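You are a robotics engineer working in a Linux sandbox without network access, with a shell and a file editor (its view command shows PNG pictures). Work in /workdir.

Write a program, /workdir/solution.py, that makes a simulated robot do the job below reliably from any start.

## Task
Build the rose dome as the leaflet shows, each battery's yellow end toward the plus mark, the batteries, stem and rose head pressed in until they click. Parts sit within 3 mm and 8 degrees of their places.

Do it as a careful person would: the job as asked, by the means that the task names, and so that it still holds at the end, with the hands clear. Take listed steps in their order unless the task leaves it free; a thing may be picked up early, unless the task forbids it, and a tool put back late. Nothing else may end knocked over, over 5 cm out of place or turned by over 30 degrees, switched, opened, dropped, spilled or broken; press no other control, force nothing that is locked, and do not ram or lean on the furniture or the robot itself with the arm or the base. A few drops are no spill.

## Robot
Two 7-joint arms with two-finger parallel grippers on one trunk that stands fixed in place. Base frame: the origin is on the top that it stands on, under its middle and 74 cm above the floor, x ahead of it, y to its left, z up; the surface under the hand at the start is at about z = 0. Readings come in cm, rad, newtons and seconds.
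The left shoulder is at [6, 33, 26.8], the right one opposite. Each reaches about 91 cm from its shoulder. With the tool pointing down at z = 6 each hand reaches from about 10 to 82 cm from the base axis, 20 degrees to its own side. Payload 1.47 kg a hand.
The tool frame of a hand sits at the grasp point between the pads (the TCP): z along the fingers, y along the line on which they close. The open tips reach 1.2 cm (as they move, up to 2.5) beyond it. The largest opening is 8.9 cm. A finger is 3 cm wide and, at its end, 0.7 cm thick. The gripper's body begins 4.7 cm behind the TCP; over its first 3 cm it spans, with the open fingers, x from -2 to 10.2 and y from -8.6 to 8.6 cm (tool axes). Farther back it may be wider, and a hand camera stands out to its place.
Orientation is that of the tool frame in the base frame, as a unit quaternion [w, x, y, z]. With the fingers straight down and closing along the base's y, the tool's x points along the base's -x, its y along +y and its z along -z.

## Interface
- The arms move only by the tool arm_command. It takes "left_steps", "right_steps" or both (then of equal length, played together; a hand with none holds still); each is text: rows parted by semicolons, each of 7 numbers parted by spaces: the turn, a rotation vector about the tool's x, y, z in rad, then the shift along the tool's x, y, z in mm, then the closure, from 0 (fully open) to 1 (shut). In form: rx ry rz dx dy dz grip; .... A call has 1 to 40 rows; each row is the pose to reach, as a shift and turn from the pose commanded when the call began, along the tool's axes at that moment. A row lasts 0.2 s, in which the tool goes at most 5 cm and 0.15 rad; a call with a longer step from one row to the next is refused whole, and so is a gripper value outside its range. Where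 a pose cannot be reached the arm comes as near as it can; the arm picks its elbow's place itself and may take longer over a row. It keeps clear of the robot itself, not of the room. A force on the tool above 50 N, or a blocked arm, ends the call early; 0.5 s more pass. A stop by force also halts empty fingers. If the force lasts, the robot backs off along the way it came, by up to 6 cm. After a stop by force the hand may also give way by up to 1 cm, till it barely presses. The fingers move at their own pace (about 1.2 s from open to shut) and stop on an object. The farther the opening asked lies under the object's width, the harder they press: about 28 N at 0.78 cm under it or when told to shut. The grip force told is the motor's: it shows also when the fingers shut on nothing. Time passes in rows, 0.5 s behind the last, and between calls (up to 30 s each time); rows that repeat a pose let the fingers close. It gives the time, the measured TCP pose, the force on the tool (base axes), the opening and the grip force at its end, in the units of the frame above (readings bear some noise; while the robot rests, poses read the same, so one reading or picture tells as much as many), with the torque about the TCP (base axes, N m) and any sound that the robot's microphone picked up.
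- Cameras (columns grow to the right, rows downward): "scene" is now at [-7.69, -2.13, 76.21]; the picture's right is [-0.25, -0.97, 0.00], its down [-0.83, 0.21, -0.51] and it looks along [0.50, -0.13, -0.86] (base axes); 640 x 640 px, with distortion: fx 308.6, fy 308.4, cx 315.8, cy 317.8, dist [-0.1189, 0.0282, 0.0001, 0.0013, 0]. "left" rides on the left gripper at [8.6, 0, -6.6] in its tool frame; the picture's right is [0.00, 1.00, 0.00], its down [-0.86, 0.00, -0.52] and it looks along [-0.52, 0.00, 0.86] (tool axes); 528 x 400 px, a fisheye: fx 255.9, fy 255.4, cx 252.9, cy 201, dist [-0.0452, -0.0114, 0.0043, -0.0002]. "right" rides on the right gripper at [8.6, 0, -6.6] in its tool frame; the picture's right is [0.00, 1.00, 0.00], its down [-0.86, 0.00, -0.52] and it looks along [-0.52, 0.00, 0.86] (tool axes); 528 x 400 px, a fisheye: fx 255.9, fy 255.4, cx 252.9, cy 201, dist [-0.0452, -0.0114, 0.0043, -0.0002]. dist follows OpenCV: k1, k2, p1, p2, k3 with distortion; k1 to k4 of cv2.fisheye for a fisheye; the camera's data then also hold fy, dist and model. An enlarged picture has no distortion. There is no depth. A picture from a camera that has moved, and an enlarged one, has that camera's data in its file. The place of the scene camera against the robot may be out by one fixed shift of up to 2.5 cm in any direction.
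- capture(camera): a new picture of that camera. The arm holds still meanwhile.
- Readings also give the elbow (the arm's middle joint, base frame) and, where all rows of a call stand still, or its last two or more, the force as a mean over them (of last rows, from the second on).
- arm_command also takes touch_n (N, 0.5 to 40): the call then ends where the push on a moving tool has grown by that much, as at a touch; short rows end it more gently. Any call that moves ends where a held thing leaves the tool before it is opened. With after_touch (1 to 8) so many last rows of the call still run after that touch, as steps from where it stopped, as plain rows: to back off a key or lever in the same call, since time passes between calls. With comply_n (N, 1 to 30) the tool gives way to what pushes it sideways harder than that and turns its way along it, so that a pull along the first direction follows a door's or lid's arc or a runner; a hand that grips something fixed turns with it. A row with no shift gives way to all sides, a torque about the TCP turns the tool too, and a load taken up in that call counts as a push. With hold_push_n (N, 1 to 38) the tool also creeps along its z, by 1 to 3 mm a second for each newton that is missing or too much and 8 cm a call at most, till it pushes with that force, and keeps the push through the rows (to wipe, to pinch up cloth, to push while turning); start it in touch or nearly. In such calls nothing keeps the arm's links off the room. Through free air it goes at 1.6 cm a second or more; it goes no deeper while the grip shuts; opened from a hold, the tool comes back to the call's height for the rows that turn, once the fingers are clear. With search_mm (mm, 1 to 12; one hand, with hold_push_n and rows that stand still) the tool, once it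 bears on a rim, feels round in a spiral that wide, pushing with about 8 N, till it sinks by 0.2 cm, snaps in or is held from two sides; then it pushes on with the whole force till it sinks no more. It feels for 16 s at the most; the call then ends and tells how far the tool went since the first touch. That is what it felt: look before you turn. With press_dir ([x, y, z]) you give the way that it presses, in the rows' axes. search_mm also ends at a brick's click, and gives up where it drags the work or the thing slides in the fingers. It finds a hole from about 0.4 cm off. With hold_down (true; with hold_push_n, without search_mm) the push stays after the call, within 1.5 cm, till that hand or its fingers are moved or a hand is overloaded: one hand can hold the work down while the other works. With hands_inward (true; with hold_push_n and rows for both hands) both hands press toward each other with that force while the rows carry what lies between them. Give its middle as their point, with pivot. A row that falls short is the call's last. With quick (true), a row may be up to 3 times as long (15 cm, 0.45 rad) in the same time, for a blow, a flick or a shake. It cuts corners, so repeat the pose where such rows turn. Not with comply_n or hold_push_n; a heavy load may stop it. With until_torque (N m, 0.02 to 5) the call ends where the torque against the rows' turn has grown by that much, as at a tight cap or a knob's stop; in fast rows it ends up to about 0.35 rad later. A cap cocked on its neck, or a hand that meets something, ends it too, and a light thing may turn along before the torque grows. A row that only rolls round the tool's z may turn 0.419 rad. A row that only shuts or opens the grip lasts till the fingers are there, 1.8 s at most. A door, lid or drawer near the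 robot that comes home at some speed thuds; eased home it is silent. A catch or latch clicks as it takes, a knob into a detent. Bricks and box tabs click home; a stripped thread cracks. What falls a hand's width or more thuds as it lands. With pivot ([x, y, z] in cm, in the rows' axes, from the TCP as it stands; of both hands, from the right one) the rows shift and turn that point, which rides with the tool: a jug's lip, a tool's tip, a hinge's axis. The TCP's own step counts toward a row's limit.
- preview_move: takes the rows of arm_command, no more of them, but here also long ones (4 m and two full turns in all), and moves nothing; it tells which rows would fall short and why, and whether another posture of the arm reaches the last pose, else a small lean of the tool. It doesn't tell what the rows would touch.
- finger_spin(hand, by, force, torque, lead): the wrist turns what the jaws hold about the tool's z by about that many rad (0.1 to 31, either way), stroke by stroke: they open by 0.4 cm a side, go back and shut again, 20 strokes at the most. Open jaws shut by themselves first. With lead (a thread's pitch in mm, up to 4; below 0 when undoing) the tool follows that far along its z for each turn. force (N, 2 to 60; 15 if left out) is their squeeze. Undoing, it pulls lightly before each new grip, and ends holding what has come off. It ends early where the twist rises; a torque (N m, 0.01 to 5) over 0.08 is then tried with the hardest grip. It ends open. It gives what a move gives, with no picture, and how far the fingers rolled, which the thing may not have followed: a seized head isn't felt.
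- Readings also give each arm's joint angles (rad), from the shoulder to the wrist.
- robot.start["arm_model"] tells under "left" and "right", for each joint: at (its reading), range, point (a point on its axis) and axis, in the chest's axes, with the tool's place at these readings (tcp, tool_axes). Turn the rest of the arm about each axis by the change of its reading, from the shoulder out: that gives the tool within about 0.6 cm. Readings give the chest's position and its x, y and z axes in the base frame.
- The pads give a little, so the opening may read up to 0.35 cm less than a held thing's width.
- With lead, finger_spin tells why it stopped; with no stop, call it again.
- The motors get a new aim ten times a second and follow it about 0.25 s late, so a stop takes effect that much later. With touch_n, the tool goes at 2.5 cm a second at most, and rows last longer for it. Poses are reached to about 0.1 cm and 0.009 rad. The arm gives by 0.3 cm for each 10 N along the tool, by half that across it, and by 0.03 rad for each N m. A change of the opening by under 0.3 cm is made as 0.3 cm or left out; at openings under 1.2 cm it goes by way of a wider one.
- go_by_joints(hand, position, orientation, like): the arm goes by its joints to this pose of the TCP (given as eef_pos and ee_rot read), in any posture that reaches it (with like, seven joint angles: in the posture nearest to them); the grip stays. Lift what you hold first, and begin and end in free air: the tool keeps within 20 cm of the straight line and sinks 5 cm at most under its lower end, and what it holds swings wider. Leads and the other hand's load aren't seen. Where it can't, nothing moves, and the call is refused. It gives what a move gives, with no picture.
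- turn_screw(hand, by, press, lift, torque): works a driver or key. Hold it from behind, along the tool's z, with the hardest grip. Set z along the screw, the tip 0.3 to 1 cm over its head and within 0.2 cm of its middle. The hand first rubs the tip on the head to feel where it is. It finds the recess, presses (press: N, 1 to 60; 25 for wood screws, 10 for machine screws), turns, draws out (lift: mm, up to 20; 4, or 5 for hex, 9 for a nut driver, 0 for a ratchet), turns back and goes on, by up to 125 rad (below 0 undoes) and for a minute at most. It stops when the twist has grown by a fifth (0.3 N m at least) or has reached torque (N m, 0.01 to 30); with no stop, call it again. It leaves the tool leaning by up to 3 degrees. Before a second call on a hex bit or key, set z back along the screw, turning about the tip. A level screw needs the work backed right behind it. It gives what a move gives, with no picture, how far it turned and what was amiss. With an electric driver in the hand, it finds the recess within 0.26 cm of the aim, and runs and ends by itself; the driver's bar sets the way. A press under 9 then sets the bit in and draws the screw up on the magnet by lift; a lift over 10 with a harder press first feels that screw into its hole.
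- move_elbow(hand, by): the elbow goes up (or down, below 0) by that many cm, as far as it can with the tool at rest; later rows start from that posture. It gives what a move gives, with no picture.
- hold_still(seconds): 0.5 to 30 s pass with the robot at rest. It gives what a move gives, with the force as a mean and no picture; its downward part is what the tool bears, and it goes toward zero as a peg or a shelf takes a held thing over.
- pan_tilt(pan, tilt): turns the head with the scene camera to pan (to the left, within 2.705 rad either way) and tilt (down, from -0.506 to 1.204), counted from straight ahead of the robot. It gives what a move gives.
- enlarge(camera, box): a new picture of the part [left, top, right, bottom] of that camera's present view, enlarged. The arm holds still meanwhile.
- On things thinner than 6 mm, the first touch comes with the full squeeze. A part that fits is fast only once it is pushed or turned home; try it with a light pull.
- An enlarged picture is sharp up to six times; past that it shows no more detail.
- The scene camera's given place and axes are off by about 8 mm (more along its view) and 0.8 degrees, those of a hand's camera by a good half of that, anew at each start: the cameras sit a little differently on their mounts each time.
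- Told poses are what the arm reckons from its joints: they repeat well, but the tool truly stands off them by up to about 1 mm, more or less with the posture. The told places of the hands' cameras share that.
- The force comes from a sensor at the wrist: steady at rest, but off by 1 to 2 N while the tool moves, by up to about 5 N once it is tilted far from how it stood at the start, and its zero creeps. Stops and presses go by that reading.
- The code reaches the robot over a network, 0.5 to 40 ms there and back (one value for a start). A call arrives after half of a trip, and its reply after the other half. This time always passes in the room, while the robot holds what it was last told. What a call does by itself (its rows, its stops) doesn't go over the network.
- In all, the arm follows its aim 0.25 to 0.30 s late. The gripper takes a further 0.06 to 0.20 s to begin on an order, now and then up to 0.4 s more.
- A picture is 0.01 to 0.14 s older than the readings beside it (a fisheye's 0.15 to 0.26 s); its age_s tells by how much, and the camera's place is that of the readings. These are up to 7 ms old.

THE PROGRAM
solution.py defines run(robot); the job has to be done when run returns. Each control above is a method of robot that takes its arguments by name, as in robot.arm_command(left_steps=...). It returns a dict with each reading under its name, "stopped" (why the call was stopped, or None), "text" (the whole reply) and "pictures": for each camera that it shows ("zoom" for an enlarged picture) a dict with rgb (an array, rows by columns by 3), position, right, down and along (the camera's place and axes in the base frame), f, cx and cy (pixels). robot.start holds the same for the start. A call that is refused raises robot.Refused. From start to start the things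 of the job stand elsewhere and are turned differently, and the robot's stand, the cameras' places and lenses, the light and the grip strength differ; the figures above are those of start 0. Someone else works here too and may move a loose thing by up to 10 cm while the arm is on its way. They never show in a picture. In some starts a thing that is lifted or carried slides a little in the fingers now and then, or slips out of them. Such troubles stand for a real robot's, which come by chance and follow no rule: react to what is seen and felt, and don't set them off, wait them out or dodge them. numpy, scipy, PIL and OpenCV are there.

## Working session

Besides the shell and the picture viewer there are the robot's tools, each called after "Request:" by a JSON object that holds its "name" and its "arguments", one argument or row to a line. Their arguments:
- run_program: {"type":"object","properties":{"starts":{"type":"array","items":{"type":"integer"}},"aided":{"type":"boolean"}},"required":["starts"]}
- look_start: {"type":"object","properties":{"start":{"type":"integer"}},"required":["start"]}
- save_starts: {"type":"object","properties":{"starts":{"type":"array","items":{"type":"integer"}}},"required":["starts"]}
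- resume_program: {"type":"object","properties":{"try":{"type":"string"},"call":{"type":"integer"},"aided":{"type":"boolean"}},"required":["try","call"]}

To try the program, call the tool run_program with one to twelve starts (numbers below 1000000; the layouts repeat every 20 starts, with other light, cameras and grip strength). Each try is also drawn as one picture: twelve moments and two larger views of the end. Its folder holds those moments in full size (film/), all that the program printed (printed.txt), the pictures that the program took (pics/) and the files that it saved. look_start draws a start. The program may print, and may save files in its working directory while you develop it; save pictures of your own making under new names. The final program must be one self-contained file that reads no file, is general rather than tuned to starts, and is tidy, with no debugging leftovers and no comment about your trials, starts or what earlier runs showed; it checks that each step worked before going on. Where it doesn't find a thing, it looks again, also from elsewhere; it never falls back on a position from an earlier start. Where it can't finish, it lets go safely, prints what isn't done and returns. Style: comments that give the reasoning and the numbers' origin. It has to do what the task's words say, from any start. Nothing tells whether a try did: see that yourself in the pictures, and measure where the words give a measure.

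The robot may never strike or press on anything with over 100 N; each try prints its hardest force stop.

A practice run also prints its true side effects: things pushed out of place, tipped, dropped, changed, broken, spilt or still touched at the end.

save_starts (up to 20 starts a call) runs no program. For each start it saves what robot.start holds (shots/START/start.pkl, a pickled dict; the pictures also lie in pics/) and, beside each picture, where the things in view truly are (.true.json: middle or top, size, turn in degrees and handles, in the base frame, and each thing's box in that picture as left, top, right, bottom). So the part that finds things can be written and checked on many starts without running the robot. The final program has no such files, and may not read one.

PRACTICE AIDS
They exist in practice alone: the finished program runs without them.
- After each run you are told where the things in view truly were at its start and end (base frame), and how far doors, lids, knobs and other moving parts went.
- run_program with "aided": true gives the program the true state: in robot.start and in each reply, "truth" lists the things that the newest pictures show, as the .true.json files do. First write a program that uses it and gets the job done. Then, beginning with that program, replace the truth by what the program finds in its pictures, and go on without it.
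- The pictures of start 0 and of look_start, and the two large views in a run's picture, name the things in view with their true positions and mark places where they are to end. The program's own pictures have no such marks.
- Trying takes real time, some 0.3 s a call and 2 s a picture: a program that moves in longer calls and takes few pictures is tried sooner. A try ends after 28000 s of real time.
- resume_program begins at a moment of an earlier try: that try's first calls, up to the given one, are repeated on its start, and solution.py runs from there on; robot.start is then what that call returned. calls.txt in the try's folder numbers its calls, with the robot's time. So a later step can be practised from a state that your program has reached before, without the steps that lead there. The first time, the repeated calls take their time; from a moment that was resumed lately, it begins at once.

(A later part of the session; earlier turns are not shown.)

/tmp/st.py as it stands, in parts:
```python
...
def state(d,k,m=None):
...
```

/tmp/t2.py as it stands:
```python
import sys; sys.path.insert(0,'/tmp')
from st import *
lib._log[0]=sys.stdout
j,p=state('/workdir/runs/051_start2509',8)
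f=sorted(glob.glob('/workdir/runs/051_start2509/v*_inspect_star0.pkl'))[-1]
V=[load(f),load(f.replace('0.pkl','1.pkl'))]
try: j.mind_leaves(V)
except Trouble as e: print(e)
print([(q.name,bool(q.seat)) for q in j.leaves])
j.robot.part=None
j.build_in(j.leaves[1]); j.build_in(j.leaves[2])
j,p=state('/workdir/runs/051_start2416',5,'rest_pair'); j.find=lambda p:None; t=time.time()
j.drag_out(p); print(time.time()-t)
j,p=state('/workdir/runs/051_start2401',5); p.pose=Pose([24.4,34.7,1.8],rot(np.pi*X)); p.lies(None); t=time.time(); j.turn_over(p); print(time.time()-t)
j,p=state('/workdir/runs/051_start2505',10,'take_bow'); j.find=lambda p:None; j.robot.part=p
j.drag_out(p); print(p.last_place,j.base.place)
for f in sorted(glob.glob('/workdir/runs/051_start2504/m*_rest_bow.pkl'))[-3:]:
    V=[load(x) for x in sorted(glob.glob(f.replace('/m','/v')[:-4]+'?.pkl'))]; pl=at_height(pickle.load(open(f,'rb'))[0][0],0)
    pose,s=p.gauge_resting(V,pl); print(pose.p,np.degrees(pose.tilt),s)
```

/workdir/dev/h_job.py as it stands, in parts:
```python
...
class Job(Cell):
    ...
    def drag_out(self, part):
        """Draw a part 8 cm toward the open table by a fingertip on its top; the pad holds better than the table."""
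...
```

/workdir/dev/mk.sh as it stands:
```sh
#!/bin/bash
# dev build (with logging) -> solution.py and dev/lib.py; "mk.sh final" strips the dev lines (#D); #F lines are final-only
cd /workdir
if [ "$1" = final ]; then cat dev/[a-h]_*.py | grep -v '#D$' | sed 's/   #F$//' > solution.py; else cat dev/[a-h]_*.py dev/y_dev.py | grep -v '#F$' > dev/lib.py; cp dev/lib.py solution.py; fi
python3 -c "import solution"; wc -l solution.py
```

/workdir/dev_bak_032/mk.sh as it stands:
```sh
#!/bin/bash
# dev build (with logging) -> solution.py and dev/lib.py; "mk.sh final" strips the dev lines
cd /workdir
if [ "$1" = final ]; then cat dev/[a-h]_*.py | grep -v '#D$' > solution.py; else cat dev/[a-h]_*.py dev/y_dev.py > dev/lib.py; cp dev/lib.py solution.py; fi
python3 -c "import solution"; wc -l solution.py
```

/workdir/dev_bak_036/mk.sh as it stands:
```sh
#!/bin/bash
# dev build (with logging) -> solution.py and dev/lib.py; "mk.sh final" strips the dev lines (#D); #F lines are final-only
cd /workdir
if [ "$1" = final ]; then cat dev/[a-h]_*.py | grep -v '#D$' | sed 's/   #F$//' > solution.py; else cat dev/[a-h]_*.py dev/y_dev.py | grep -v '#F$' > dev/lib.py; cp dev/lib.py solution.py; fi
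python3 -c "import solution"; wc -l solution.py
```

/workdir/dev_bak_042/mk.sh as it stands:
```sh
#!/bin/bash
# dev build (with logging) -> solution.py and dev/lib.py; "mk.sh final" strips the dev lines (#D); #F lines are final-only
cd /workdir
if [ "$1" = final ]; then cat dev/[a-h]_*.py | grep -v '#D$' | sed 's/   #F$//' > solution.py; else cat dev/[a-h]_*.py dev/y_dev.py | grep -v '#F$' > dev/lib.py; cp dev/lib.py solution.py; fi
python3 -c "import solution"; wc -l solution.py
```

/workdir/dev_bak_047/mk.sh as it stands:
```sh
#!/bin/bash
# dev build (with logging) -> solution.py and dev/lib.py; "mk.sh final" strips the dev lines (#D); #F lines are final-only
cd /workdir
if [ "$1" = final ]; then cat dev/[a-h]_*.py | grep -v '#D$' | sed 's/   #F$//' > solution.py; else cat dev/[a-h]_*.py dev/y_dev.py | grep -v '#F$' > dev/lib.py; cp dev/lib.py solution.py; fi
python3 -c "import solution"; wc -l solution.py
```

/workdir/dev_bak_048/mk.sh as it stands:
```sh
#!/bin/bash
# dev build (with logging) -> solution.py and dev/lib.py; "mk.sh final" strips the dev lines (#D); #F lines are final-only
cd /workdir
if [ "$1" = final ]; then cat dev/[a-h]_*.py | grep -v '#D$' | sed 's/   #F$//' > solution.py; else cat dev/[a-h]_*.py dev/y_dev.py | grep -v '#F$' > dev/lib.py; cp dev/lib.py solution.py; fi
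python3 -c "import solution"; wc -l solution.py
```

```bash
cd /workdir; sed -n 283,312p dev/h_job.py; cat dev/fake.py; (time python3 /tmp/t2.py) 2>&1 | tail -30
```

```text
                self.gauge_base(views, *self.landmarks())
                self.gauge_held(hand)
                hand.glide(ways[i][0])
                return seats[i]
        raise Trouble("there is no room to bring it over the base")

    def sink(self, hand, goal, till=-0.8, force=3, step=0.4):
        """Go straight down, at most till so far over goal; True if the load bears on something first."""
        if hand.aim.p[2] < goal.p[2] + till:
            return False
        stopped = hand.follow([Pose(at_height(hand.aim.p, goal.p[2] + till), goal.R)], step=step, touch_n=force)
        if stopped: log("lowered", hand.pose.p - goal.p, "F", hand.force - getattr(self, "unloaded", 0), "M", hand.reading("moment"), hand.gap, force)   #D
        return bool(stopped)

    def lower(self, hand, pose):
        """Lower the part to pose, feeling for the way in where it lands on a rim. True when it is down."""
        part = hand.part
        goal, clicks = pose * hand.held.inverse(), self.clicks
        hand.glide(Pose(at_height(goal.p, hand.aim.p[2]), goal.R))
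        self.unloaded = hand.force
        # The force reads up to 2 N off while the tool moves, so a first light touch may be none.
        if all(self.sink(hand, goal, part.lead + 0.4, force) for force in (3, 5)):
            return False
        for force in part.pushes:
            # A stop takes 0.25 s, so the rim is passed slowly.
            bears = self.sink(hand, goal, part.lead - 0.5, force, 0.15) or self.sink(hand, goal, force=force, step=0.3)
            over = hand.pose.p[2] - goal.p[2]
            if self.clicks > clicks or not bears or over < part.slack:
                return bears or self.clicks > clicks
            if over > part.lead - 0.6 and force == 6:   # a mere graze would have given way to that
import sys,os,pickle,time; sys.path.insert(0,'/workdir/dev')
import lib; from lib import *
from truth import truth
class Fake:
    class Refused(Exception): pass
    def __init__(s,n):
        s.start=pickle.load(open(f'/workdir/shots/{n}/start.pkl','rb')); s.state={k:v for k,v in s.start.items() if k not in('pictures','arm_model')}; s.calls=0; s.joint=0; s.least=(9,)
    def put(s,h,q,pose):
        x,y,z,w=Rotation.from_matrix(pose.R).as_quat(); s.state=dict(s.state); s.state.update({h.name+'_joint angles':list(q),h.name+'_eef_pos':list(pose.p),h.name+'_ee_rot':[w,x,y,z],'stopped':None,'heard':None})
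    def hand(s,n): return s.job.hands[n=='right']
    def go_by_joints(s,hand,position,orientation,like):
        w,x,y,z=orientation; s.put(s.hand(hand),like,Pose(position,Rotation.from_quat([x,y,z,w]).as_matrix())); s.joint+=1; return s.state
    def arm_command(s,left_steps=None,right_steps=None,**o):
        h=s.hand('left' if left_steps else 'right'); q=h.q[None]; s.calls+=1
        for r in (left_steps or right_steps).split(';'):
            v=np.array(r.split(),float); P=h.aim*Pose(v[3:6]/10,rot(v[:3])); q,ok=h.chain.solve(P.p[None],P.R[None],q,6)
        s.put(h,q[0],P if ok[0] else h.chain.pose(q[0])); g=FULL_GAP*(1-v[6])
        s.state[h.name+'_finger_force']=5
        if 'touch_n' in o and h.part: s.put(h,q[0],P.shifted(.8*UP)); s.state['stopped']='touch as much as was asked'
        s.state[h.name+'_finger_gap']=np.mean(s.part.widths) if s.part and abs(g-s.part.squeeze)<.01 else g
        return s.state
def setup(n):
    r=Fake(n); j=Job(r); r.job=j; r.part=None; j.calibrated=True; bats=[0,1]
    for t in truth(n):
        nm=t['name'].split()[-1]; c=np.array(t['centre']); y=np.radians(t['yaw']); z=t['foot_top_z'][0]
        if nm=='block': continue
        th=j.parts[bats.pop(0)] if nm=='battery' else next(x for x in j.things if x.name.split()[-1]==nm)
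        if nm=='trio': c=c-.55*heading(y)
        if nm=='leaflet': c=c-9.65*heading(y+np.pi/2); y+=np.pi/2
        th.pose=upright(at_height(c,z),y); th.last_place=th.place
        if nm=='head': th.pose=ROSE[n](j)
    return r,j
V=lambda n:[load(f'/workdir/sv/{n}/w{k}.pkl') for k in range(7)]
def rose(n):
    def f(j):
        t=next(t for t in truth(n) if t['name'].endswith('head')); c=np.array(t['centre']); vs=V(n); v=min([v for v in vs if v.shows(c)],key=lambda v:length((v.camera.p-c)[:2]))
        j.rose.pose=None; assert j.spot(j.rose,[v],c,5); P=j.rose.pose; d=heading(bearing(P.axis))*np.sin(np.radians(t['tilt']))+UP*np.cos(np.radians(t['tilt']))
        return lying(c-3.15*d,d)
    return f
ROSE={n:rose(n) for n in range(20)}
def stub():
  Job.centre_dome=lambda s,p:None
  Hand.shot=lambda s,p,r:type('V',(),{})(); Job.refresh=lambda s,*v:[]; Job.gauge_base=lambda s,*v:None; Job.gauge_held=lambda s,h:None; lib.show=lambda *a:None
  Job.lower=lambda s,h,p:h.glide(p*h.held.inverse()) or True
  tk=Job.take
  def take(s,p,e): s.robot.part=p; return tk(s,p,e)
  Job.take=take
  Thing.gauge=Rose.gauge=Part.gauge_built=Rose.gauge_built=Bow.gauge_built=lambda s,v,g:(g,1.0); Job.press=lambda s,h,c:setattr(s,"clicks",s.clicks+1) or True
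if __name__=='__main__':
  stub()
  for n in map(int,sys.argv[1:]):
    lib._log[0]=open(f'/tmp/fake{n}.txt','w'); r,j=setup(n); t0=time.time(); out=[]
    for t in j.things:
        if t.pose is None and t not in j.boards: out.append('no '+t.name); v=V(n); j.spot(t,v)
    for h in j.hands: h.follow([Pose(at_height(h.aim.p,38),h.aim.R)])
    j.blind=False
    for p in j.parts:
        log('=====',p.name)
        try: j.build_in(p); out.append([h for h in j.hands if h.pose.p[0]>0][0].name[0])
        except Trouble as e:
            out.append(f'[{p.name}: {e}]'); 
            for h in j.hands: h.part=None
            p.seat=j.free_seats(p)[0]; p.pose=j.base.pose*p.seat
            for h in j.hands:
                if h.pose.p[2]<28: h.follow([h.aim.shifted(8*UP)])
    print(n,'%.0fs'%(time.time()-t0),r.joint,r.calls,*out,flush=True)
lowered [0. 0. 0.] F [0. 0. 0.] M [0.0, 0.0, 0.0] 3.3 3
plan leaf trio 78 [(1.4, 'l', -0.0, 9.32), (1.4, 'l', -0.0, 9.32), (1.5, 'l', -0.0, 9.32)]
glance dome left [ 50.11 -40.99   0.  ] missing []
plan leaf trio 78 [(1.6, 'l', -0.0, 9.32), (1.6, 'l', -0.0, 9.32), (1.6, 'l', -0.0, 9.32)]
gauge [19.25 -6.77  8.63] moved [0. 0. 0.] yaw 4.6 tilt 0.0 score 1.00
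closed 4.35 5 off [0. 0. 0.] F [0. 0. 0.]
inspect [0. 0. 0.] turn 0.0 score 1.00
glance base left [19.25 -6.71  0.  ] missing []
plan sepal star 138 [(1.3, 'l', -0.0, 0.64), (1.3, 'l', -0.0, 0.64), (1.3, 'l', -0.0, 0.64)]
glance dome left [ 50.11 -40.99   0.  ] missing []
glance sepal star left [40. -5.  0.] missing []
plan sepal star 138 [(1.2, 'l', -0.0, 0.64), (1.2, 'l', -0.0, 0.64), (1.2, 'l', -0.0, 0.64)]
gauge [40. -5.  0.] moved [0. 0. 0.] yaw 38.7 tilt 0.0 score 1.00
closed 3.3 5 off [0. 0. 0.] F [0. 0. 0.]
inspect [0. 0. 0.] turn 0.0 score 1.00
glance base left [19.25 -6.71  0.  ] missing []
Traceback (most recent call last):
  File "/tmp/t2.py", line 13, in <module>
    j.drag_out(p); print(time.time()-t)
    ~~~~~~~~~~^^^
  File "/workdir/dev/lib.py", line 2529, in drag_out
    hand, (touch, end) = self.fingertip(part, paths, ROUND[::2])
                         ~~~~~~~~~~~~~~^^^^^^^^^^^^^^^^^^^^^^^^^
  File "/workdir/dev/lib.py", line 2508, in fingertip
    raise Trouble("no hand has room to put a finger to it")
lib.Trouble: no hand has room to put a finger to it

real	0m17.140s
user	0m18.665s
sys	0m0.109s
```

```bash
cd /workdir; python3 - <<'E'
s=open('/tmp/t2.py').read()
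s=s.replace("j.drag_out(p); print(time.time()-t)\nj,p=state('/workdir/runs/051_start2401'","pass\nj,p=state('/workdir/runs/051_start2401'")
i=s.index("j,p=state('/workdir/runs/051_start2509'"); k=s.index("j,p=state('/workdir/runs/051_start2416'")
s=s[:i]+s[k:]
open('/tmp/t2b.py','w').write(s)
E
(time python3 /tmp/t2b.py) 2>&1 | tail -30
```

```text
  rest 205 90 0.14 tilt 148
  rest 205 -90 0.13 tilt 148
  rest 205 0 0.13 tilt 157
[ 27.78 -44.08   2.99] 85.56101716723194 0.2884255675134339
  rest 0 0 0.10 tilt 7
  rest 180 0 0.10 tilt 177
  rest 144 0 0.10 tilt 144
  rest 90 155 0.27 tilt 87
  rest 25 90 0.14 tilt 27
  rest 25 -90 0.14 tilt 21
  rest 25 0 0.07 tilt 21
  rest 205 90 0.16 tilt 162
  rest 205 -90 0.09 tilt 156
  rest 205 0 0.15 tilt 152
[ 27.29 -42.5    2.5 ] 86.57672256563026 0.2734494221031225
  rest 0 0 0.10 tilt 6
  rest 180 0 0.14 tilt 174
  rest 144 0 0.09 tilt 144
  rest 90 155 0.27 tilt 87
  rest 25 90 0.09 tilt 26
  rest 25 -90 0.11 tilt 26
  rest 25 0 0.10 tilt 29
  rest 205 90 0.13 tilt 157
  rest 205 -90 0.13 tilt 154
  rest 205 0 0.09 tilt 155
[ 27.21 -42.49   2.47] 86.90264286806577 0.2683061832248832

real	1m55.765s
user	1m54.357s
sys	0m15.031s
```

```bash
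cd /workdir; cp -r dev dev_bak_052; dev/mk.sh; grep -n "^SEEN" dev/*.py | head -2
```

```text
2700 solution.py
dev/e_things.py:4:SEEN = 0.3      # the share of an outline that has to be found for a thing to count as there
dev/lib.py:1079:SEEN = 0.3      # the share of an outline that has to be found for a thing to count as there
```

Request:
{"name": "run_program", "arguments": {
  "starts": [150,151,152,154,155,156,157,159,160,161,162,164],
  "aided": true
}}

```text
start 150: the program ran to its end; ended at 922 s after 689 calls; force stops 0; side effects: none; picture: runs/052_start150/film.png
truly, at the start (base frame, cm): marble dome base middle [37.1, 13.6, 3.2], turned -106.0 degrees; moss cover middle [16.8, -0.2, 2.0], turned -3.0 degrees; light ring middle [35.1, -9.7, 0.6], turned -62.0 degrees; large leaf pair middle [57.6, 51.3, 0.9], turned -13.0 degrees; small leaf trio middle [33.0, 31.5, 0.9], turned -119.0 degrees; sepal star middle [18.1, 40.2, 0.6], turned -160.0 degrees; clear dome middle [48.1, -19.8, 10.4], turned -3.0 degrees; satin bow middle [15.0, -15.0, 1.4], turned 32.0 degrees; battery middle [22.6, 11.3, 0.7], turned -82.0 degrees; battery middle [50.9, 21.8, 0.7], turned -110.0 degrees; rose stem middle [47.8, 54.0, 5.1], turned -90.0 degrees; silk rose head middle [57.6, 45.3, 2.0], turned 78.0 degrees; leaflet middle [66.6, 10.2, 13.3], turned -87.0 degrees; peg board middle [43.8, 45.5, 1.4], turned -90.0 degrees; battery rest middle [28.3, 29.5, 0.6], turned -90.0 degrees
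truly, at the end (base frame, cm): marble dome base middle [37.1, 13.5, 3.2], turned -106.0 degrees; moss cover middle [37.1, 13.5, 4.4], turned 22.0 degrees; light ring middle [37.1, 13.5, 5.8], turned -16.0 degrees; large leaf pair middle [37.2, 13.6, 7.8], turned -105.0 degrees; small leaf trio middle [37.0, 13.0, 9.5], turned -106.0 degrees; sepal star middle [37.1, 13.6, 11.0], turned 109.0 degrees; clear dome middle [37.1, 13.6, 12.0], turned 51.0 degrees; satin bow middle [37.2, 13.7, 21.0], turned 73.0 degrees; battery middle [34.3, 14.3, 3.5], turned -106.0 degrees; battery middle [39.9, 12.7, 3.5], turned -106.0 degrees; rose stem middle [37.1, 13.5, 8.7], turned -148.0 degrees; silk rose head middle [37.2, 13.7, 14.7], turned 21.0 degrees
battery: the fingers closed to 0.0 cm, and not on it
battery: it sits loose, 0.6 cm and 1 degrees off its place
The rose dome is built.

start 151: the program ran to its end; ended at 958 s after 703 calls; force stops 0; side effects: none; picture: runs/052_start151/film.png
truly, at the start (base frame, cm): marble dome base middle [36.3, -1.8, 3.2], turned -92.0 degrees; moss cover middle [17.6, -21.7, 2.0], turned 163.0 degrees; light ring middle [11.2, 6.8, 0.6], turned -155.0 degrees; large leaf pair middle [46.0, 42.0, 1.9], turned -80.0 degrees; small leaf trio middle [35.5, 23.5, 0.9], turned 0.0 degrees; sepal star middle [21.6, 23.7, 0.6], turned -110.0 degrees; clear dome middle [47.1, -26.4, 10.4], turned 115.0 degrees; satin bow middle [30.8, -43.3, 1.4], turned -133.0 degrees; battery middle [30.3, -14.4, 0.7], turned 160.0 degrees; battery middle [43.6, 11.6, 0.7], turned 29.0 degrees; rose stem middle [53.2, 42.0, 5.1], turned -86.0 degrees; silk rose head middle [60.4, 29.7, 2.3], turned 23.0 degrees;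 leaflet middle [67.8, -7.0, 13.3], turned -92.0 degrees; peg board middle [49.7, 33.3, 1.4], turned -86.0 degrees; battery rest middle [28.3, 14.5, 0.6], turned -90.0 degrees
truly, at the end (base frame, cm): marble dome base middle [36.3, -1.8, 3.2], turned -91.0 degrees; moss cover middle [36.3, -1.8, 4.4], turned 67.0 degrees; light ring middle [36.3, -1.8, 5.8], turned 178.0 degrees; large leaf pair middle [36.3, -1.9, 7.8], turned 89.0 degrees; small leaf trio middle [36.9, -1.5, 9.5], turned 28.0 degrees; sepal star middle [36.2, -1.9, 11.0], turned -163.0 degrees; clear dome middle [36.4, -1.9, 12.0], turned 135.0 degrees; satin bow middle [36.4, -1.8, 21.0], turned -93.0 degrees; battery middle [33.4, -1.8, 3.5], turned -92.0 degrees; battery middle [39.2, -1.9, 3.5], turned -92.0 degrees; rose stem middle [36.3, -1.8, 8.7], turned -157.0 degrees; silk rose head middle [36.4, -1.7, 14.7], turned 15.0 degrees
battery: the fingers closed to 0.0 cm, and not on it
The rose dome is built.

start 152: the program ran to its end; ended at 930 s after 691 calls; force stops 0; side effects: none; picture: runs/052_start152/film.png
truly, at the start (base frame, cm): marble dome base middle [23.3, -11.5, 3.2], turned -33.0 degrees; moss cover middle [28.0, -29.6, 2.0], turned 85.0 degrees; light ring middle [52.2, 5.1, 0.6], turned 32.0 degrees; large leaf pair middle [43.2, 26.8, 1.9], turned -110.0 degrees; small leaf trio middle [39.5, 9.9, 0.9], turned -174.0 degrees; sepal star middle [40.8, -6.4, 0.6], turned -170.0 degrees; clear dome middle [43.8, -21.6, 10.4], turned 104.0 degrees; satin bow middle [18.9, -43.7, 1.4], turned 53.0 degrees; battery middle [17.5, 4.8, 0.7], turned 174.0 degrees; battery middle [36.1, 4.0, 0.7], turned -179.0 degrees; rose stem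 middle [50.1, 38.5, 5.1], turned -79.0 degrees; silk rose head middle [28.9, 28.4, 2.0], turned 141.0 degrees; battery rest middle [28.3, 9.5, 0.6], turned -90.0 degrees; leaflet middle [67.5, -9.4, 13.3], turned -92.0 degrees; peg board middle [47.8, 29.4, 1.4], turned -79.0 degrees
truly, at the end (base frame, cm): marble dome base middle [23.3, -11.5, 3.2], turned -34.0 degrees; moss cover middle [23.3, -11.5, 4.4], turned 78.0 degrees; light ring middle [23.3, -11.6, 5.8], turned -33.0 degrees; large leaf pair middle [23.3, -11.6, 7.8], turned 147.0 degrees; small leaf trio middle [22.8, -11.7, 9.5], turned -154.0 degrees; sepal star middle [23.1, -11.5, 11.0], turned -178.0 degrees; clear dome middle [23.4, -11.4, 12.0], turned 115.0 degrees; satin bow middle [23.4, -11.5, 21.0], turned 144.0 degrees; battery middle [24.9, -9.1, 3.5], turned -33.0 degrees; battery middle [21.7, -13.9, 3.5], turned -33.0 degrees; rose stem middle [23.3, -11.5, 8.7], turned 159.0 degrees; silk rose head middle [23.2, -11.5, 14.7], turned 117.0 degrees
light ring: the light ring has slipped out of the fingers
The rose dome is built.

start 154: the program ran to its end; ended at 121 s after 81 calls; force stops 0; side effects: none; picture: runs/052_start154/film.png
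truly, at the start (base frame, cm): marble dome base middle [15.1, 9.7, 3.2], turned 17.0 degrees; moss cover middle [34.8, -6.0, 2.0], turned -174.0 degrees; light ring middle [28.6, 8.4, 0.6], turned 102.0 degrees; large leaf pair middle [36.3, 19.0, 0.9], turned -160.0 degrees; small leaf trio middle [20.0, 47.9, 0.9], turned 122.0 degrees; sepal star middle [15.7, 37.0, 0.6], turned -115.0 degrees; clear dome middle [44.6, -28.8, 10.4], turned -122.0 degrees; satin bow middle [21.1, -28.6, 1.4], turned -7.0 degrees; battery middle [18.8, -12.4, 0.7], turned 117.0 degrees; battery middle [38.6, 6.9, 0.7], turned -173.0 degrees; rose stem middle [43.6, 51.2, 5.1], turned -93.0 degrees; silk rose head middle [29.0, 34.5, 2.7], turned -147.0 degrees; leaflet middle [60.3, 6.1, 13.3], turned -89.0 degrees; battery rest middle [22.6, 27.9, 0.6], turned -93.0 degrees; peg board middle [39.1, 42.9, 1.4], turned -93.0 degrees
truly, at the end (base frame, cm): marble dome base middle [15.1, 9.7, 3.2], turned 17.0 degrees; moss cover middle [34.8, -6.0, 2.0], turned -174.0 degrees; light ring middle [28.6, 8.4, 0.6], turned 102.0 degrees; large leaf pair middle [36.3, 19.0, 0.9], turned -160.0 degrees; small leaf trio middle [20.0, 47.9, 0.9], turned 122.0 degrees; sepal star middle [15.7, 37.0, 0.6], turned -115.0 degrees; clear dome middle [44.6, -28.8, 10.4], turned -122.0 degrees; satin bow middle [21.1, -28.6, 1.4], turned -7.0 degrees; battery middle [18.8, -12.4, 0.7], turned 117.0 degrees; battery middle [38.6, 6.9, 0.7], turned -173.0 degrees; rose stem middle [43.6, 51.2, 5.1], turned -93.0 degrees; silk rose head middle [29.0, 34.5, 2.7], turned -147.0 degrees
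Stopped: the right camera does not get a steady view of the base.
Not built in: battery, battery, moss cover, light ring, stem, leaf pair, leaf trio, sepal star, rose head, dome, bow.

start 155: the program ran to its end; ended at 827 s after 627 calls; force stops 0; side effects: none; picture: runs/052_start155/film.png
truly, at the start (base frame, cm): marble dome base middle [34.6, 5.3, 3.2], turned -87.0 degrees; moss cover middle [36.8, -14.2, 2.0], turned -167.0 degrees; light ring middle [49.4, -16.1, 0.6], turned -63.0 degrees; large leaf pair middle [17.3, 29.5, 0.9], turned -88.0 degrees; small leaf trio middle [60.4, 37.5, 0.9], turned 47.0 degrees; sepal star middle [50.3, 14.4, 0.6], turned -37.0 degrees; clear dome middle [55.0, -29.5, 10.4], turned -52.0 degrees; satin bow middle [20.5, -10.5, 1.4], turned -132.0 degrees; battery middle [41.5, 16.7, 0.7], turned -29.0 degrees; battery middle [47.8, 2.0, 0.7], turned -103.0 degrees; rose stem middle [48.2, 44.5, 5.1], turned -90.0 degrees; silk rose head middle [54.8, 47.4, 2.0], turned -133.0 degrees; battery rest middle [28.3, 19.5, 0.6], turned -90.0 degrees; leaflet middle [66.2, 6.7, 13.3], turned -86.0 degrees; peg board middle [44.2, 36.0, 1.4], turned -90.0 degrees
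truly, at the end (base frame, cm): marble dome base middle [34.3, 5.5, 3.2], turned -87.0 degrees; moss cover middle [34.3, 5.5, 4.4], turned -164.0 degrees; light ring middle [34.3, 5.5, 5.8], turned -42.0 degrees; large leaf pair middle [34.3, 5.4, 7.8], turned 93.0 degrees; small leaf trio middle [34.9, 5.8, 9.5], turned 33.0 degrees; sepal star middle [34.3, 5.3, 11.0], turned -88.0 degrees; clear dome middle [34.4, 5.6, 12.0], turned -4.0 degrees; satin bow middle [34.4, 5.6, 21.0], turned -87.0 degrees; battery middle [37.2, 5.7, 3.5], turned -87.0 degrees; battery middle [31.4, 5.3, 3.6], turned -87.0 degrees; rose stem middle [34.3, 5.5, 8.7], turned -177.0 degrees; silk rose head middle [34.4, 5.6, 14.7], turned 12.0 degrees
The rose dome is built.

start 156: the program ran to its end; ended at 1118 s after 794 calls; force stops 0; side effects: none; picture: runs/052_start156/film.png
truly, at the start (base frame, cm): marble dome base middle [27.9, -2.3, 3.2], turned 149.0 degrees; moss cover middle [4.9, -16.2, 2.0], turned 17.0 degrees; light ring middle [39.0, -18.3, 0.6], turned 58.0 degrees; large leaf pair middle [55.6, 27.0, 0.9], turned -147.0 degrees; small leaf trio middle [40.4, 20.3, 1.9], turned 153.0 degrees; sepal star middle [44.1, -6.5, 0.6], turned 32.0 degrees; clear dome middle [42.7, -35.9, 10.4], turned -149.0 degrees; satin bow middle [26.6, -36.6, 1.4], turned 23.0 degrees; battery middle [44.9, 9.4, 0.7], turned 155.0 degrees; battery middle [13.6, 11.0, 0.7], turned -57.0 degrees; rose stem middle [41.9, 40.0, 5.1], turned -88.0 degrees; silk rose head middle [34.5, 27.5, 3.3], turned -93.0 degrees; peg board middle [38.1, 31.4, 1.4], turned -88.0 degrees; battery rest middle [23.3, 14.5, 0.6], turned -90.0 degrees; leaflet middle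 [60.7, -2.0, 13.3], turned -90.0 degrees
truly, at the end (base frame, cm): marble dome base middle [27.7, -2.3, 3.2], turned 149.0 degrees; moss cover middle [27.7, -2.3, 4.4], turned -35.0 degrees; light ring middle [27.7, -2.3, 5.8], turned 59.0 degrees; large leaf pair middle [27.7, -2.2, 7.8], turned -33.0 degrees; small leaf trio middle [27.2, -2.0, 9.5], turned 147.0 degrees; sepal star middle [27.9, -2.2, 11.0], turned 0.0 degrees; clear dome middle [27.8, -2.3, 12.0], turned -112.0 degrees; satin bow middle [27.9, -2.3, 21.0], turned 146.0 degrees; battery middle [26.2, -4.8, 3.5], turned 149.0 degrees; battery middle [29.2, 0.2, 3.4], turned 149.0 degrees; rose stem middle [27.7, -2.3, 8.7], turned -165.0 degrees; silk rose head middle [27.6, -2.2, 14.7], turned 77.0 degrees
leaf pair: the fingers closed to 0.0 cm, and not on it
leaf pair: the leaf pair sits turned on the stem
rose head: the right hand does not get through: the pose is out of reach
The rose dome is built.

start 157: the program ran to its end; ended at 854 s after 635 calls; force stops 0; side effects: none; picture: runs/052_start157/film.png
truly, at the start (base frame, cm): marble dome base middle [35.3, -11.9, 3.2], turned -99.0 degrees; moss cover middle [24.7, -32.1, 2.0], turned -89.0 degrees; light ring middle [15.8, -10.7, 0.6], turned 175.0 degrees; large leaf pair middle [61.0, 26.3, 0.9], turned -89.0 degrees; small leaf trio middle [25.4, 30.6, 0.9], turned 151.0 degrees; sepal star middle [69.5, 22.1, 0.6], turned -156.0 degrees; clear dome middle [40.6, -29.5, 10.4], turned -89.0 degrees; satin bow middle [39.6, -56.2, 1.4], turned 63.0 degrees; battery middle [49.5, 2.2, 0.7], turned -22.0 degrees; battery middle [42.8, 6.5, 0.7], turned -64.0 degrees; rose stem middle [47.4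, 33.9, 5.1], turned -89.0 degrees; silk rose head middle [19.9, 17.0, 2.0], turned -27.0 degrees; battery rest middle [25.3, 11.6, 0.6], turned -78.0 degrees; peg board middle [43.6, 25.4, 1.4], turned -89.0 degrees; leaflet middle [68.0, -9.8, 13.3], turned -91.0 degrees
truly, at the end (base frame, cm): marble dome base middle [35.1, -11.8, 3.2], turned -98.0 degrees; moss cover middle [35.2, -11.8, 4.4], turned -75.0 degrees; light ring middle [35.2, -11.9, 5.8], turned -144.0 degrees; large leaf pair middle [35.1, -11.9, 7.8], turned -99.0 degrees; small leaf trio middle [34.7, -11.4, 9.5], turned 140.0 degrees; sepal star middle [35.1, -11.7, 11.0], turned 117.0 degrees; clear dome middle [35.1, -11.8, 12.0], turned -98.0 degrees; satin bow middle [35.1, -11.7, 21.0], turned 79.0 degrees; battery middle [38.0, -12.3, 3.5], turned -99.0 degrees; battery middle [32.3, -11.4, 3.5], turned -99.0 degrees; rose stem middle [35.1, -11.8, 8.7], turned -96.0 degrees; silk rose head middle [35.1, -11.7, 14.7], turned 68.0 degrees
The rose dome is built.

start 159: the program ran to its end; ended at 850 s after 657 calls; force stops 0; side effects: none; picture: runs/052_start159/film.png
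truly, at the start (base frame, cm): marble dome base middle [35.8, 13.0, 3.2], turned -90.0 degrees; moss cover middle [39.9, -2.8, 2.0], turned -174.0 degrees; light ring middle [20.3, 4.1, 0.6], turned -60.0 degrees; large leaf pair middle [50.2, 34.0, 1.9], turned -114.0 degrees; small leaf trio middle [18.2, 36.9, 0.9], turned -121.0 degrees; sepal star middle [24.2, 16.4, 0.6], turned -17.0 degrees; clear dome middle [38.3, -19.1, 10.4], turned 25.0 degrees; satin bow middle [9.7, -12.6, 1.4], turned 24.0 degrees; battery middle [48.3, 18.4, 0.7], turned -100.0 degrees; battery middle [42.5, 26.1, 0.7], turned 47.0 degrees; rose stem middle [47.9, 52.5, 5.1], turned -87.0 degrees; silk rose head middle [26.2, 48.2, 2.0], turned 140.0 degrees; battery rest middle [28.3, 29.5, 0.6], turned -90.0 degrees; peg board middle [44.4, 43.8, 1.4], turned -87.0 degrees; leaflet middle [66.1, 15.6, 13.3], turned -93.0 degrees
truly, at the end (base frame, cm): marble dome base middle [35.7, 13.0, 3.2], turned -90.0 degrees; moss cover middle [35.7, 12.9, 4.4], turned -174.0 degrees; light ring middle [35.8, 12.9, 5.8], turned 0.0 degrees; large leaf pair middle [35.8, 12.9, 7.8], turned -90.0 degrees; small leaf trio middle [35.7, 12.4, 9.5], turned -94.0 degrees; sepal star middle [35.9, 12.9, 11.0], turned -20.0 degrees; clear dome middle [35.8, 12.9, 12.0], turned 25.0 degrees; satin bow middle [35.8, 12.9, 21.0], turned 88.0 degrees; battery middle [38.6, 13.0, 3.6], turned -89.0 degrees; battery middle [32.8, 13.0, 3.5], turned -90.0 degrees; rose stem middle [35.7, 13.0, 8.7], turned -154.0 degrees; silk rose head middle [35.7, 13.1, 14.7], turned 32.0 degrees
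battery: the fingers closed to 0.0 cm, and not on it
The rose dome is built.

start 160: the program ran to its end; ended at 877 s after 649 calls; force stops 0; side effects: none; picture: runs/052_start160/film.png
truly, at the start (base frame, cm): marble dome base middle [38.2, -13.1, 3.2], turned 128.0 degrees; moss cover middle [20.2, -30.5, 2.0], turned -97.0 degrees; light ring middle [24.2, 26.2, 0.6], turned -146.0 degrees; large leaf pair middle [15.9, 15.4, 0.9], turned 141.0 degrees; small leaf trio middle [32.8, 6.0, 0.9], turned 101.0 degrees; sepal star middle [36.1, 31.0, 1.6], turned 112.0 degrees; clear dome middle [43.4, -43.6, 10.4], turned 69.0 degrees; satin bow middle [27.1, -57.3, 1.4], turned 65.0 degrees; battery middle [20.9, -14.4, 0.7], turned 47.0 degrees; battery middle [9.6, 3.4, 0.7], turned 90.0 degrees; rose stem middle [43.7, 31.6, 5.1], turned -87.0 degrees; silk rose head middle [15.5, -4.8, 2.0], turned 95.0 degrees; leaflet middle [63.3, -15.8, 13.3], turned -89.0 degrees; peg board middle [40.2, 22.9, 1.4], turned -87.0 degrees; battery rest middle [19.8, 0.0, 0.6], turned -113.0 degrees
truly, at the end (base frame, cm): marble dome base middle [38.2, -13.1, 3.2], turned 128.0 degrees; moss cover middle [38.3, -13.1, 4.4], turned -149.0 degrees; light ring middle [38.2, -13.0, 5.8], turned -97.0 degrees; large leaf pair middle [38.2, -13.1, 7.8], turned 127.0 degrees; small leaf trio middle [37.9, -12.6, 9.5], turned 128.0 degrees; sepal star middle [38.4, -12.9, 11.0], turned 57.0 degrees; clear dome middle [38.3, -13.2, 12.0], turned 130.0 degrees; satin bow middle [38.2, -13.2, 21.0], turned 126.0 degrees; battery middle [35.9, -14.8, 3.4], turned 128.0 degrees; rose stem middle [38.2, -13.1, 8.7], turned -138.0 degrees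; silk rose head middle [38.2, -12.9, 14.7], turned 70.0 degrees
The rose dome is built.

start 161: the program ran to its end; ended at 832 s after 641 calls; force stops 0; side effects: none; picture: runs/052_start161/film.png
truly, at the start (base frame, cm): marble dome base middle [33.2, 2.5, 3.2], turned -170.0 degrees; moss cover middle [17.3, -16.1, 2.0], turned -151.0 degrees; light ring middle [29.4, 28.4, 0.6], turned -151.0 degrees; large leaf pair middle [19.1, 30.6, 0.9], turned -153.0 degrees; small leaf trio middle [34.9, 46.8, 1.0], turned -14.0 degrees; sepal star middle [48.6, 11.6, 0.6], turned 72.0 degrees; clear dome middle [38.7, -14.6, 10.4], turned -169.0 degrees; satin bow middle [33.0, -33.3, 1.4], turned -67.0 degrees; battery middle [15.7, 1.4, 0.7], turned -145.0 degrees; battery middle [46.7, 5.3, 0.7], turned 97.0 degrees; rose stem middle [47.8, 44.0, 5.1], turned -90.0 degrees; silk rose head middle [57.7, 44.0, 2.0], turned -12.0 degrees; peg board middle [43.8, 35.5, 1.4], turned -90.0 degrees; battery rest middle [28.3, 19.5, 0.6], turned -90.0 degrees; leaflet middle [63.9, 8.1, 13.3], turned -90.0 degrees
truly, at the end (base frame, cm): marble dome base middle [33.3, 2.5, 3.2], turned -171.0 degrees; moss cover middle [33.3, 2.6, 4.4], turned -119.0 degrees; light ring middle [33.3, 2.6, 5.8], turned -171.0 degrees; large leaf pair middle [33.4, 2.5, 7.8], turned -171.0 degrees; small leaf trio middle [32.8, 2.4, 9.5], turned -172.0 degrees; sepal star middle [33.5, 2.7, 11.0], turned 45.0 degrees; clear dome middle [33.2, 2.6, 12.0], turned -159.0 degrees; satin bow middle [33.3, 2.7, 21.0], turned 7.0 degrees; battery middle [32.8, 5.4, 3.5], turned -170.0 degrees; battery middle [33.8, -0.3, 3.5], turned -171.0 degrees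; rose stem middle [33.3, 2.5, 8.7], turned -171.0 degrees; silk rose head middle [33.4, 2.7, 14.7], turned 19.0 degrees
The rose dome is built.

start 162: the program ran to its end; ended at 974 s after 732 calls; force stops 0; side effects: none; picture: runs/052_start162/film.png
truly, at the start (base frame, cm): marble dome base middle [21.7, -1.4, 3.2], turned -96.0 degrees; moss cover middle [43.9, -6.1, 2.0], turned -87.0 degrees; light ring middle [33.5, 43.6, 0.6], turned 63.0 degrees; large leaf pair middle [42.5, 49.9, 1.9], turned 100.0 degrees; small leaf trio middle [43.1, 22.0, 0.9], turned 31.0 degrees; sepal star middle [49.8, 10.3, 0.6], turned 96.0 degrees; clear dome middle [47.6, -33.0, 10.4], turned 147.0 degrees; satin bow middle [23.0, -30.8, 1.4], turned -106.0 degrees; battery middle [37.2, 9.9, 0.7], turned 60.0 degrees; battery middle [25.0, 47.5, 0.7], turned -79.0 degrees; rose stem middle [50.3, 48.3, 5.1], turned -90.0 degrees; silk rose head middle [31.2, 27.7, 3.6], turned -73.0 degrees; leaflet middle [65.9, 1.1, 13.3], turned -86.0 degrees; peg board middle [46.3, 39.8, 1.4], turned -90.0 degrees; battery rest middle [29.2, 27.2, 0.6], turned -104.0 degrees
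truly, at the end (base frame, cm): marble dome base middle [21.8, -1.3, 3.2], turned -94.0 degrees; moss cover middle [21.8, -1.3, 4.4], turned -114.0 degrees; light ring middle [21.8, -1.3, 5.8], turned -50.0 degrees; large leaf pair middle [21.7, -1.4, 7.8], turned 85.0 degrees; small leaf trio middle [22.4, -1.1, 9.5], turned 26.0 degrees; sepal star middle [21.7, -1.2, 11.0], turned 120.0 degrees; clear dome middle [21.8, -1.2, 12.0], turned 160.0 degrees; satin bow middle [21.9, -1.2, 21.0], turned -97.0 degrees; battery middle [18.9, -1.1, 3.5], turned -95.0 degrees; battery middle [24.7, -1.5, 3.5], turned -96.0 degrees; rose stem middle [21.8, -1.3, 8.7], turned 178.0 degrees; silk rose head middle [21.7, -1.2, 14.7], turned 81.0 degrees
leaf pair: the leaf pair sits turned on the stem
The rose dome is built.

start 164: the program ran to its end; ended at 1359 s after 980 calls; force stops 0; side effects: none; picture: runs/052_start164/film.png
truly, at the start (base frame, cm): marble dome base middle [21.8, -12.1, 3.2], turned -96.0 degrees; moss cover middle [3.2, -21.6, 2.0], turned 0.0 degrees; light ring middle [37.7, -26.6, 0.6], turned -11.0 degrees; large leaf pair middle [42.6, 7.6, 0.9], turned -29.0 degrees; small leaf trio middle [34.0, 45.1, 0.9], turned 104.0 degrees; sepal star middle [37.7, -5.4, 0.6], turned -139.0 degrees; clear dome middle [41.9, -43.3, 10.4], turned 177.0 degrees; satin bow middle [15.9, -51.1, 1.4], turned -52.0 degrees; battery middle [26.3, 1.4, 0.7], turned -19.0 degrees; battery middle [35.3, -12.3, 0.7], turned -81.0 degrees; rose stem middle [42.8, 34.0, 5.1], turned -90.0 degrees; silk rose head middle [49.2, 33.5, 2.0], turned -153.0 degrees; leaflet middle [62.0, -17.4, 13.3], turned -93.0 degrees; floral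 foam block middle [68.0, -55.8, 5.5], turned -99.0 degrees; floral foam block middle [68.8, -65.0, 5.5], turned -86.0 degrees; battery rest middle [23.3, 9.5, 0.6], turned -90.0 degrees
truly, at the end (base frame, cm): marble dome base middle [21.8, -12.1, 3.2], turned -96.0 degrees; moss cover middle [21.8, -12.1, 4.4], turned -52.0 degrees; light ring middle [21.8, -12.2, 5.8], turned -51.0 degrees; large leaf pair middle [21.8, -12.0, 7.8], turned -97.0 degrees; small leaf trio middle [22.4, -11.9, 9.5], turned 23.0 degrees; sepal star middle [21.6, -12.2, 11.0], turned -169.0 degrees; clear dome middle [21.8, -12.1, 12.0], turned -99.0 degrees; satin bow middle [21.7, -12.1, 21.0], turned 80.0 degrees; battery middle [18.9, -11.8, 3.4], turned -97.0 degrees; battery middle [24.7, -12.4, 3.5], turned -96.0 degrees; rose stem middle [21.8, -12.1, 8.7], turned -164.0 degrees; silk rose head middle [21.7, -12.0, 14.7], turned 115.0 degrees
leaf pair: the leaf pair sits turned on the stem
rose head: the rose head has slipped out of the fingers
rose head: the rose head is nowhere to be seen
rose head: the rose head is nowhere to be seen
The rose dome is built.
```

```bash
cd /workdir; grep -h VERDICT runs/052_*/log.txt | cut -c1-330; echo; cat runs/052_start154/log.txt | cut -c1-220 | head -70; ls runs/052_start154
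```

```text
VERDICT cover z4.4 d0.0, ring z5.8 y0, pair z7.8 y1, trio z9.5 y0, star z11.0 y-1, dome z12.0 d0.1, bow z21.0 y-1, battery z3.5 y0, battery z3.5 y0, stem z8.7 d0.0, head z14.7 d0.2
VERDICT cover z4.4 d0.0, ring z5.8 y-1, pair z7.8 y0, trio z9.5 y-1, star z11.0 y0, dome z12.0 d0.1, bow z21.0 y-2, battery z3.5 y-1, battery z3.5 y-1, stem z8.7 d0.0, head z14.7 d0.1
VERDICT cover z4.4 d0.0, ring z5.8 y1, pair z7.8 y1, trio z9.5 y0, star z11.0 y0, dome z12.0 d0.1, bow z21.0 y-2, battery z3.5 y1, battery z3.5 y1, stem z8.7 d0.0, head z14.7 d0.1
VERDICT cover z2.0 d25.2, ring z0.6 y-5, pair z0.9 y3, trio z0.9 y-15, star z0.6 y12, dome z10.4 d48.5, bow z1.4 y-24, battery z0.7 y100, battery z0.7 y170, stem z5.1 d50.3, head z2.7 d28.4 t111
VERDICT cover z4.4 d0.0, ring z5.8 y0, pair z7.8 y0, trio z9.5 y0, star z11.0 y-1, dome z12.0 d0.1, bow z21.0 y0, battery z3.5 y0, battery z3.6 y0, stem z8.7 d0.0, head z14.7 d0.1
VERDICT cover z4.4 d0.0, ring z5.8 y0, pair z7.8 y-2, trio z9.5 y-2, star z11.0 y-5, dome z12.0 d0.1, bow z21.0 y-3, battery z3.5 y0, battery z3.4 y0, stem z8.7 d0.0, head z14.7 d0.1
VERDICT cover z4.4 d0.1, ring z5.8 y-1, pair z7.8 y-1, trio z9.5 y-2, star z11.0 y-1, dome z12.0 d0.0, bow z21.0 y-3, battery z3.5 y-1, battery z3.5 y-1, stem z8.7 d0.0, head z14.7 d0.1
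VERDICT cover z4.4 d0.1, ring z5.8 y0, pair z7.8 y0, trio z9.5 y-4, star z11.0 y-2, dome z12.0 d0.1, bow z21.0 y-2, battery z3.6 y1, battery z3.5 y0, stem z8.7 d0.0, head z14.7 d0.1
VERDICT cover z4.4 d0.1, ring z5.8 y0, pair z7.8 y-1, trio z9.5 y0, star z11.0 y1, dome z12.0 d0.1, bow z21.0 y-2, battery z3.4 y0, battery z3.5 y-1, stem z8.7 d0.0, head z14.7 d0.2
VERDICT cover z4.4 d0.1, ring z5.8 y0, pair z7.8 y0, trio z9.5 y-1, star z11.0 y0, dome z12.0 d0.1, bow z21.0 y-2, battery z3.5 y1, battery z3.5 y0, stem z8.7 d0.0, head z14.7 d0.2
VERDICT cover z4.4 d0.0, ring z5.8 y-1, pair z7.8 y-1, trio z9.5 y0, star z11.0 y-2, dome z12.0 d0.1, bow z21.0 y-3, battery z3.5 y-1, battery z3.5 y-2, stem z8.7 d0.0, head z14.7 d0.1
VERDICT cover z4.4 d0.0, ring z5.8 y0, pair z7.8 y-1, trio z9.5 y-1, star z11.0 y-1, dome z12.0 d0.0, bow z21.0 y-4, battery z3.4 y-1, battery z3.5 y0, stem z8.7 d0.0, head z14.7 d0.1

start 154 /workdir/runs/052_start154
  [001_glance_dome cpu 10]
glance dome right [ 44.43 -29.12   0.  ] missing []
  [002_glance_base cpu 10]
glance base right [15.45  9.59 -0.  ] missing []
  [003_glance_dome cpu 11]
glance dome right [ 44.43 -29.12   0.  ] missing []
  [004_glance_base cpu 11]
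glance base right [15.37  9.49 -0.  ] missing []
  [005_glance_dome cpu 12]
glance dome right [ 44.43 -29.12   0.  ] missing []
  [006_glance_base cpu 13]
glance base right [15.37  9.49 -0.  ] missing []
GAVE UP the right camera does not get a steady view of the base
VERDICT cover z2.0 d25.2, ring z0.6 y-5, pair z0.9 y3, trio z0.9 y-15, star z0.6 y12, dome z10.4 d48.5, bow z1.4 y-24, battery z0.7 y100, battery z0.7 y170, stem z5.1 d50.3, head z2.7 d28.4 t111
END 120.8
calls.txt
film
film.png
log.txt
m001_glance_dome.pkl
m002_glance_base.pkl
m003_glance_dome.pkl
m004_glance_base.pkl
m005_glance_dome.pkl
m006_glance_base.pkl
pics
printed.txt
s001_glance_dome.jpg
s002_glance_base.jpg
s003_glance_dome.jpg
s004_glance_base.jpg
s005_glance_dome.jpg
s006_glance_base.jpg
solution.py
v001_glance_dome0.pkl
v001_glance_dome0.png
v002_glance_base0.pkl
v002_glance_base0.png
v003_glance_dome0.pkl
v003_glance_dome0.png
v004_glance_base0.pkl
v004_glance_base0.png
v005_glance_dome0.pkl
v005_glance_dome0.png
v006_glance_base0.pkl
v006_glance_base0.png
```

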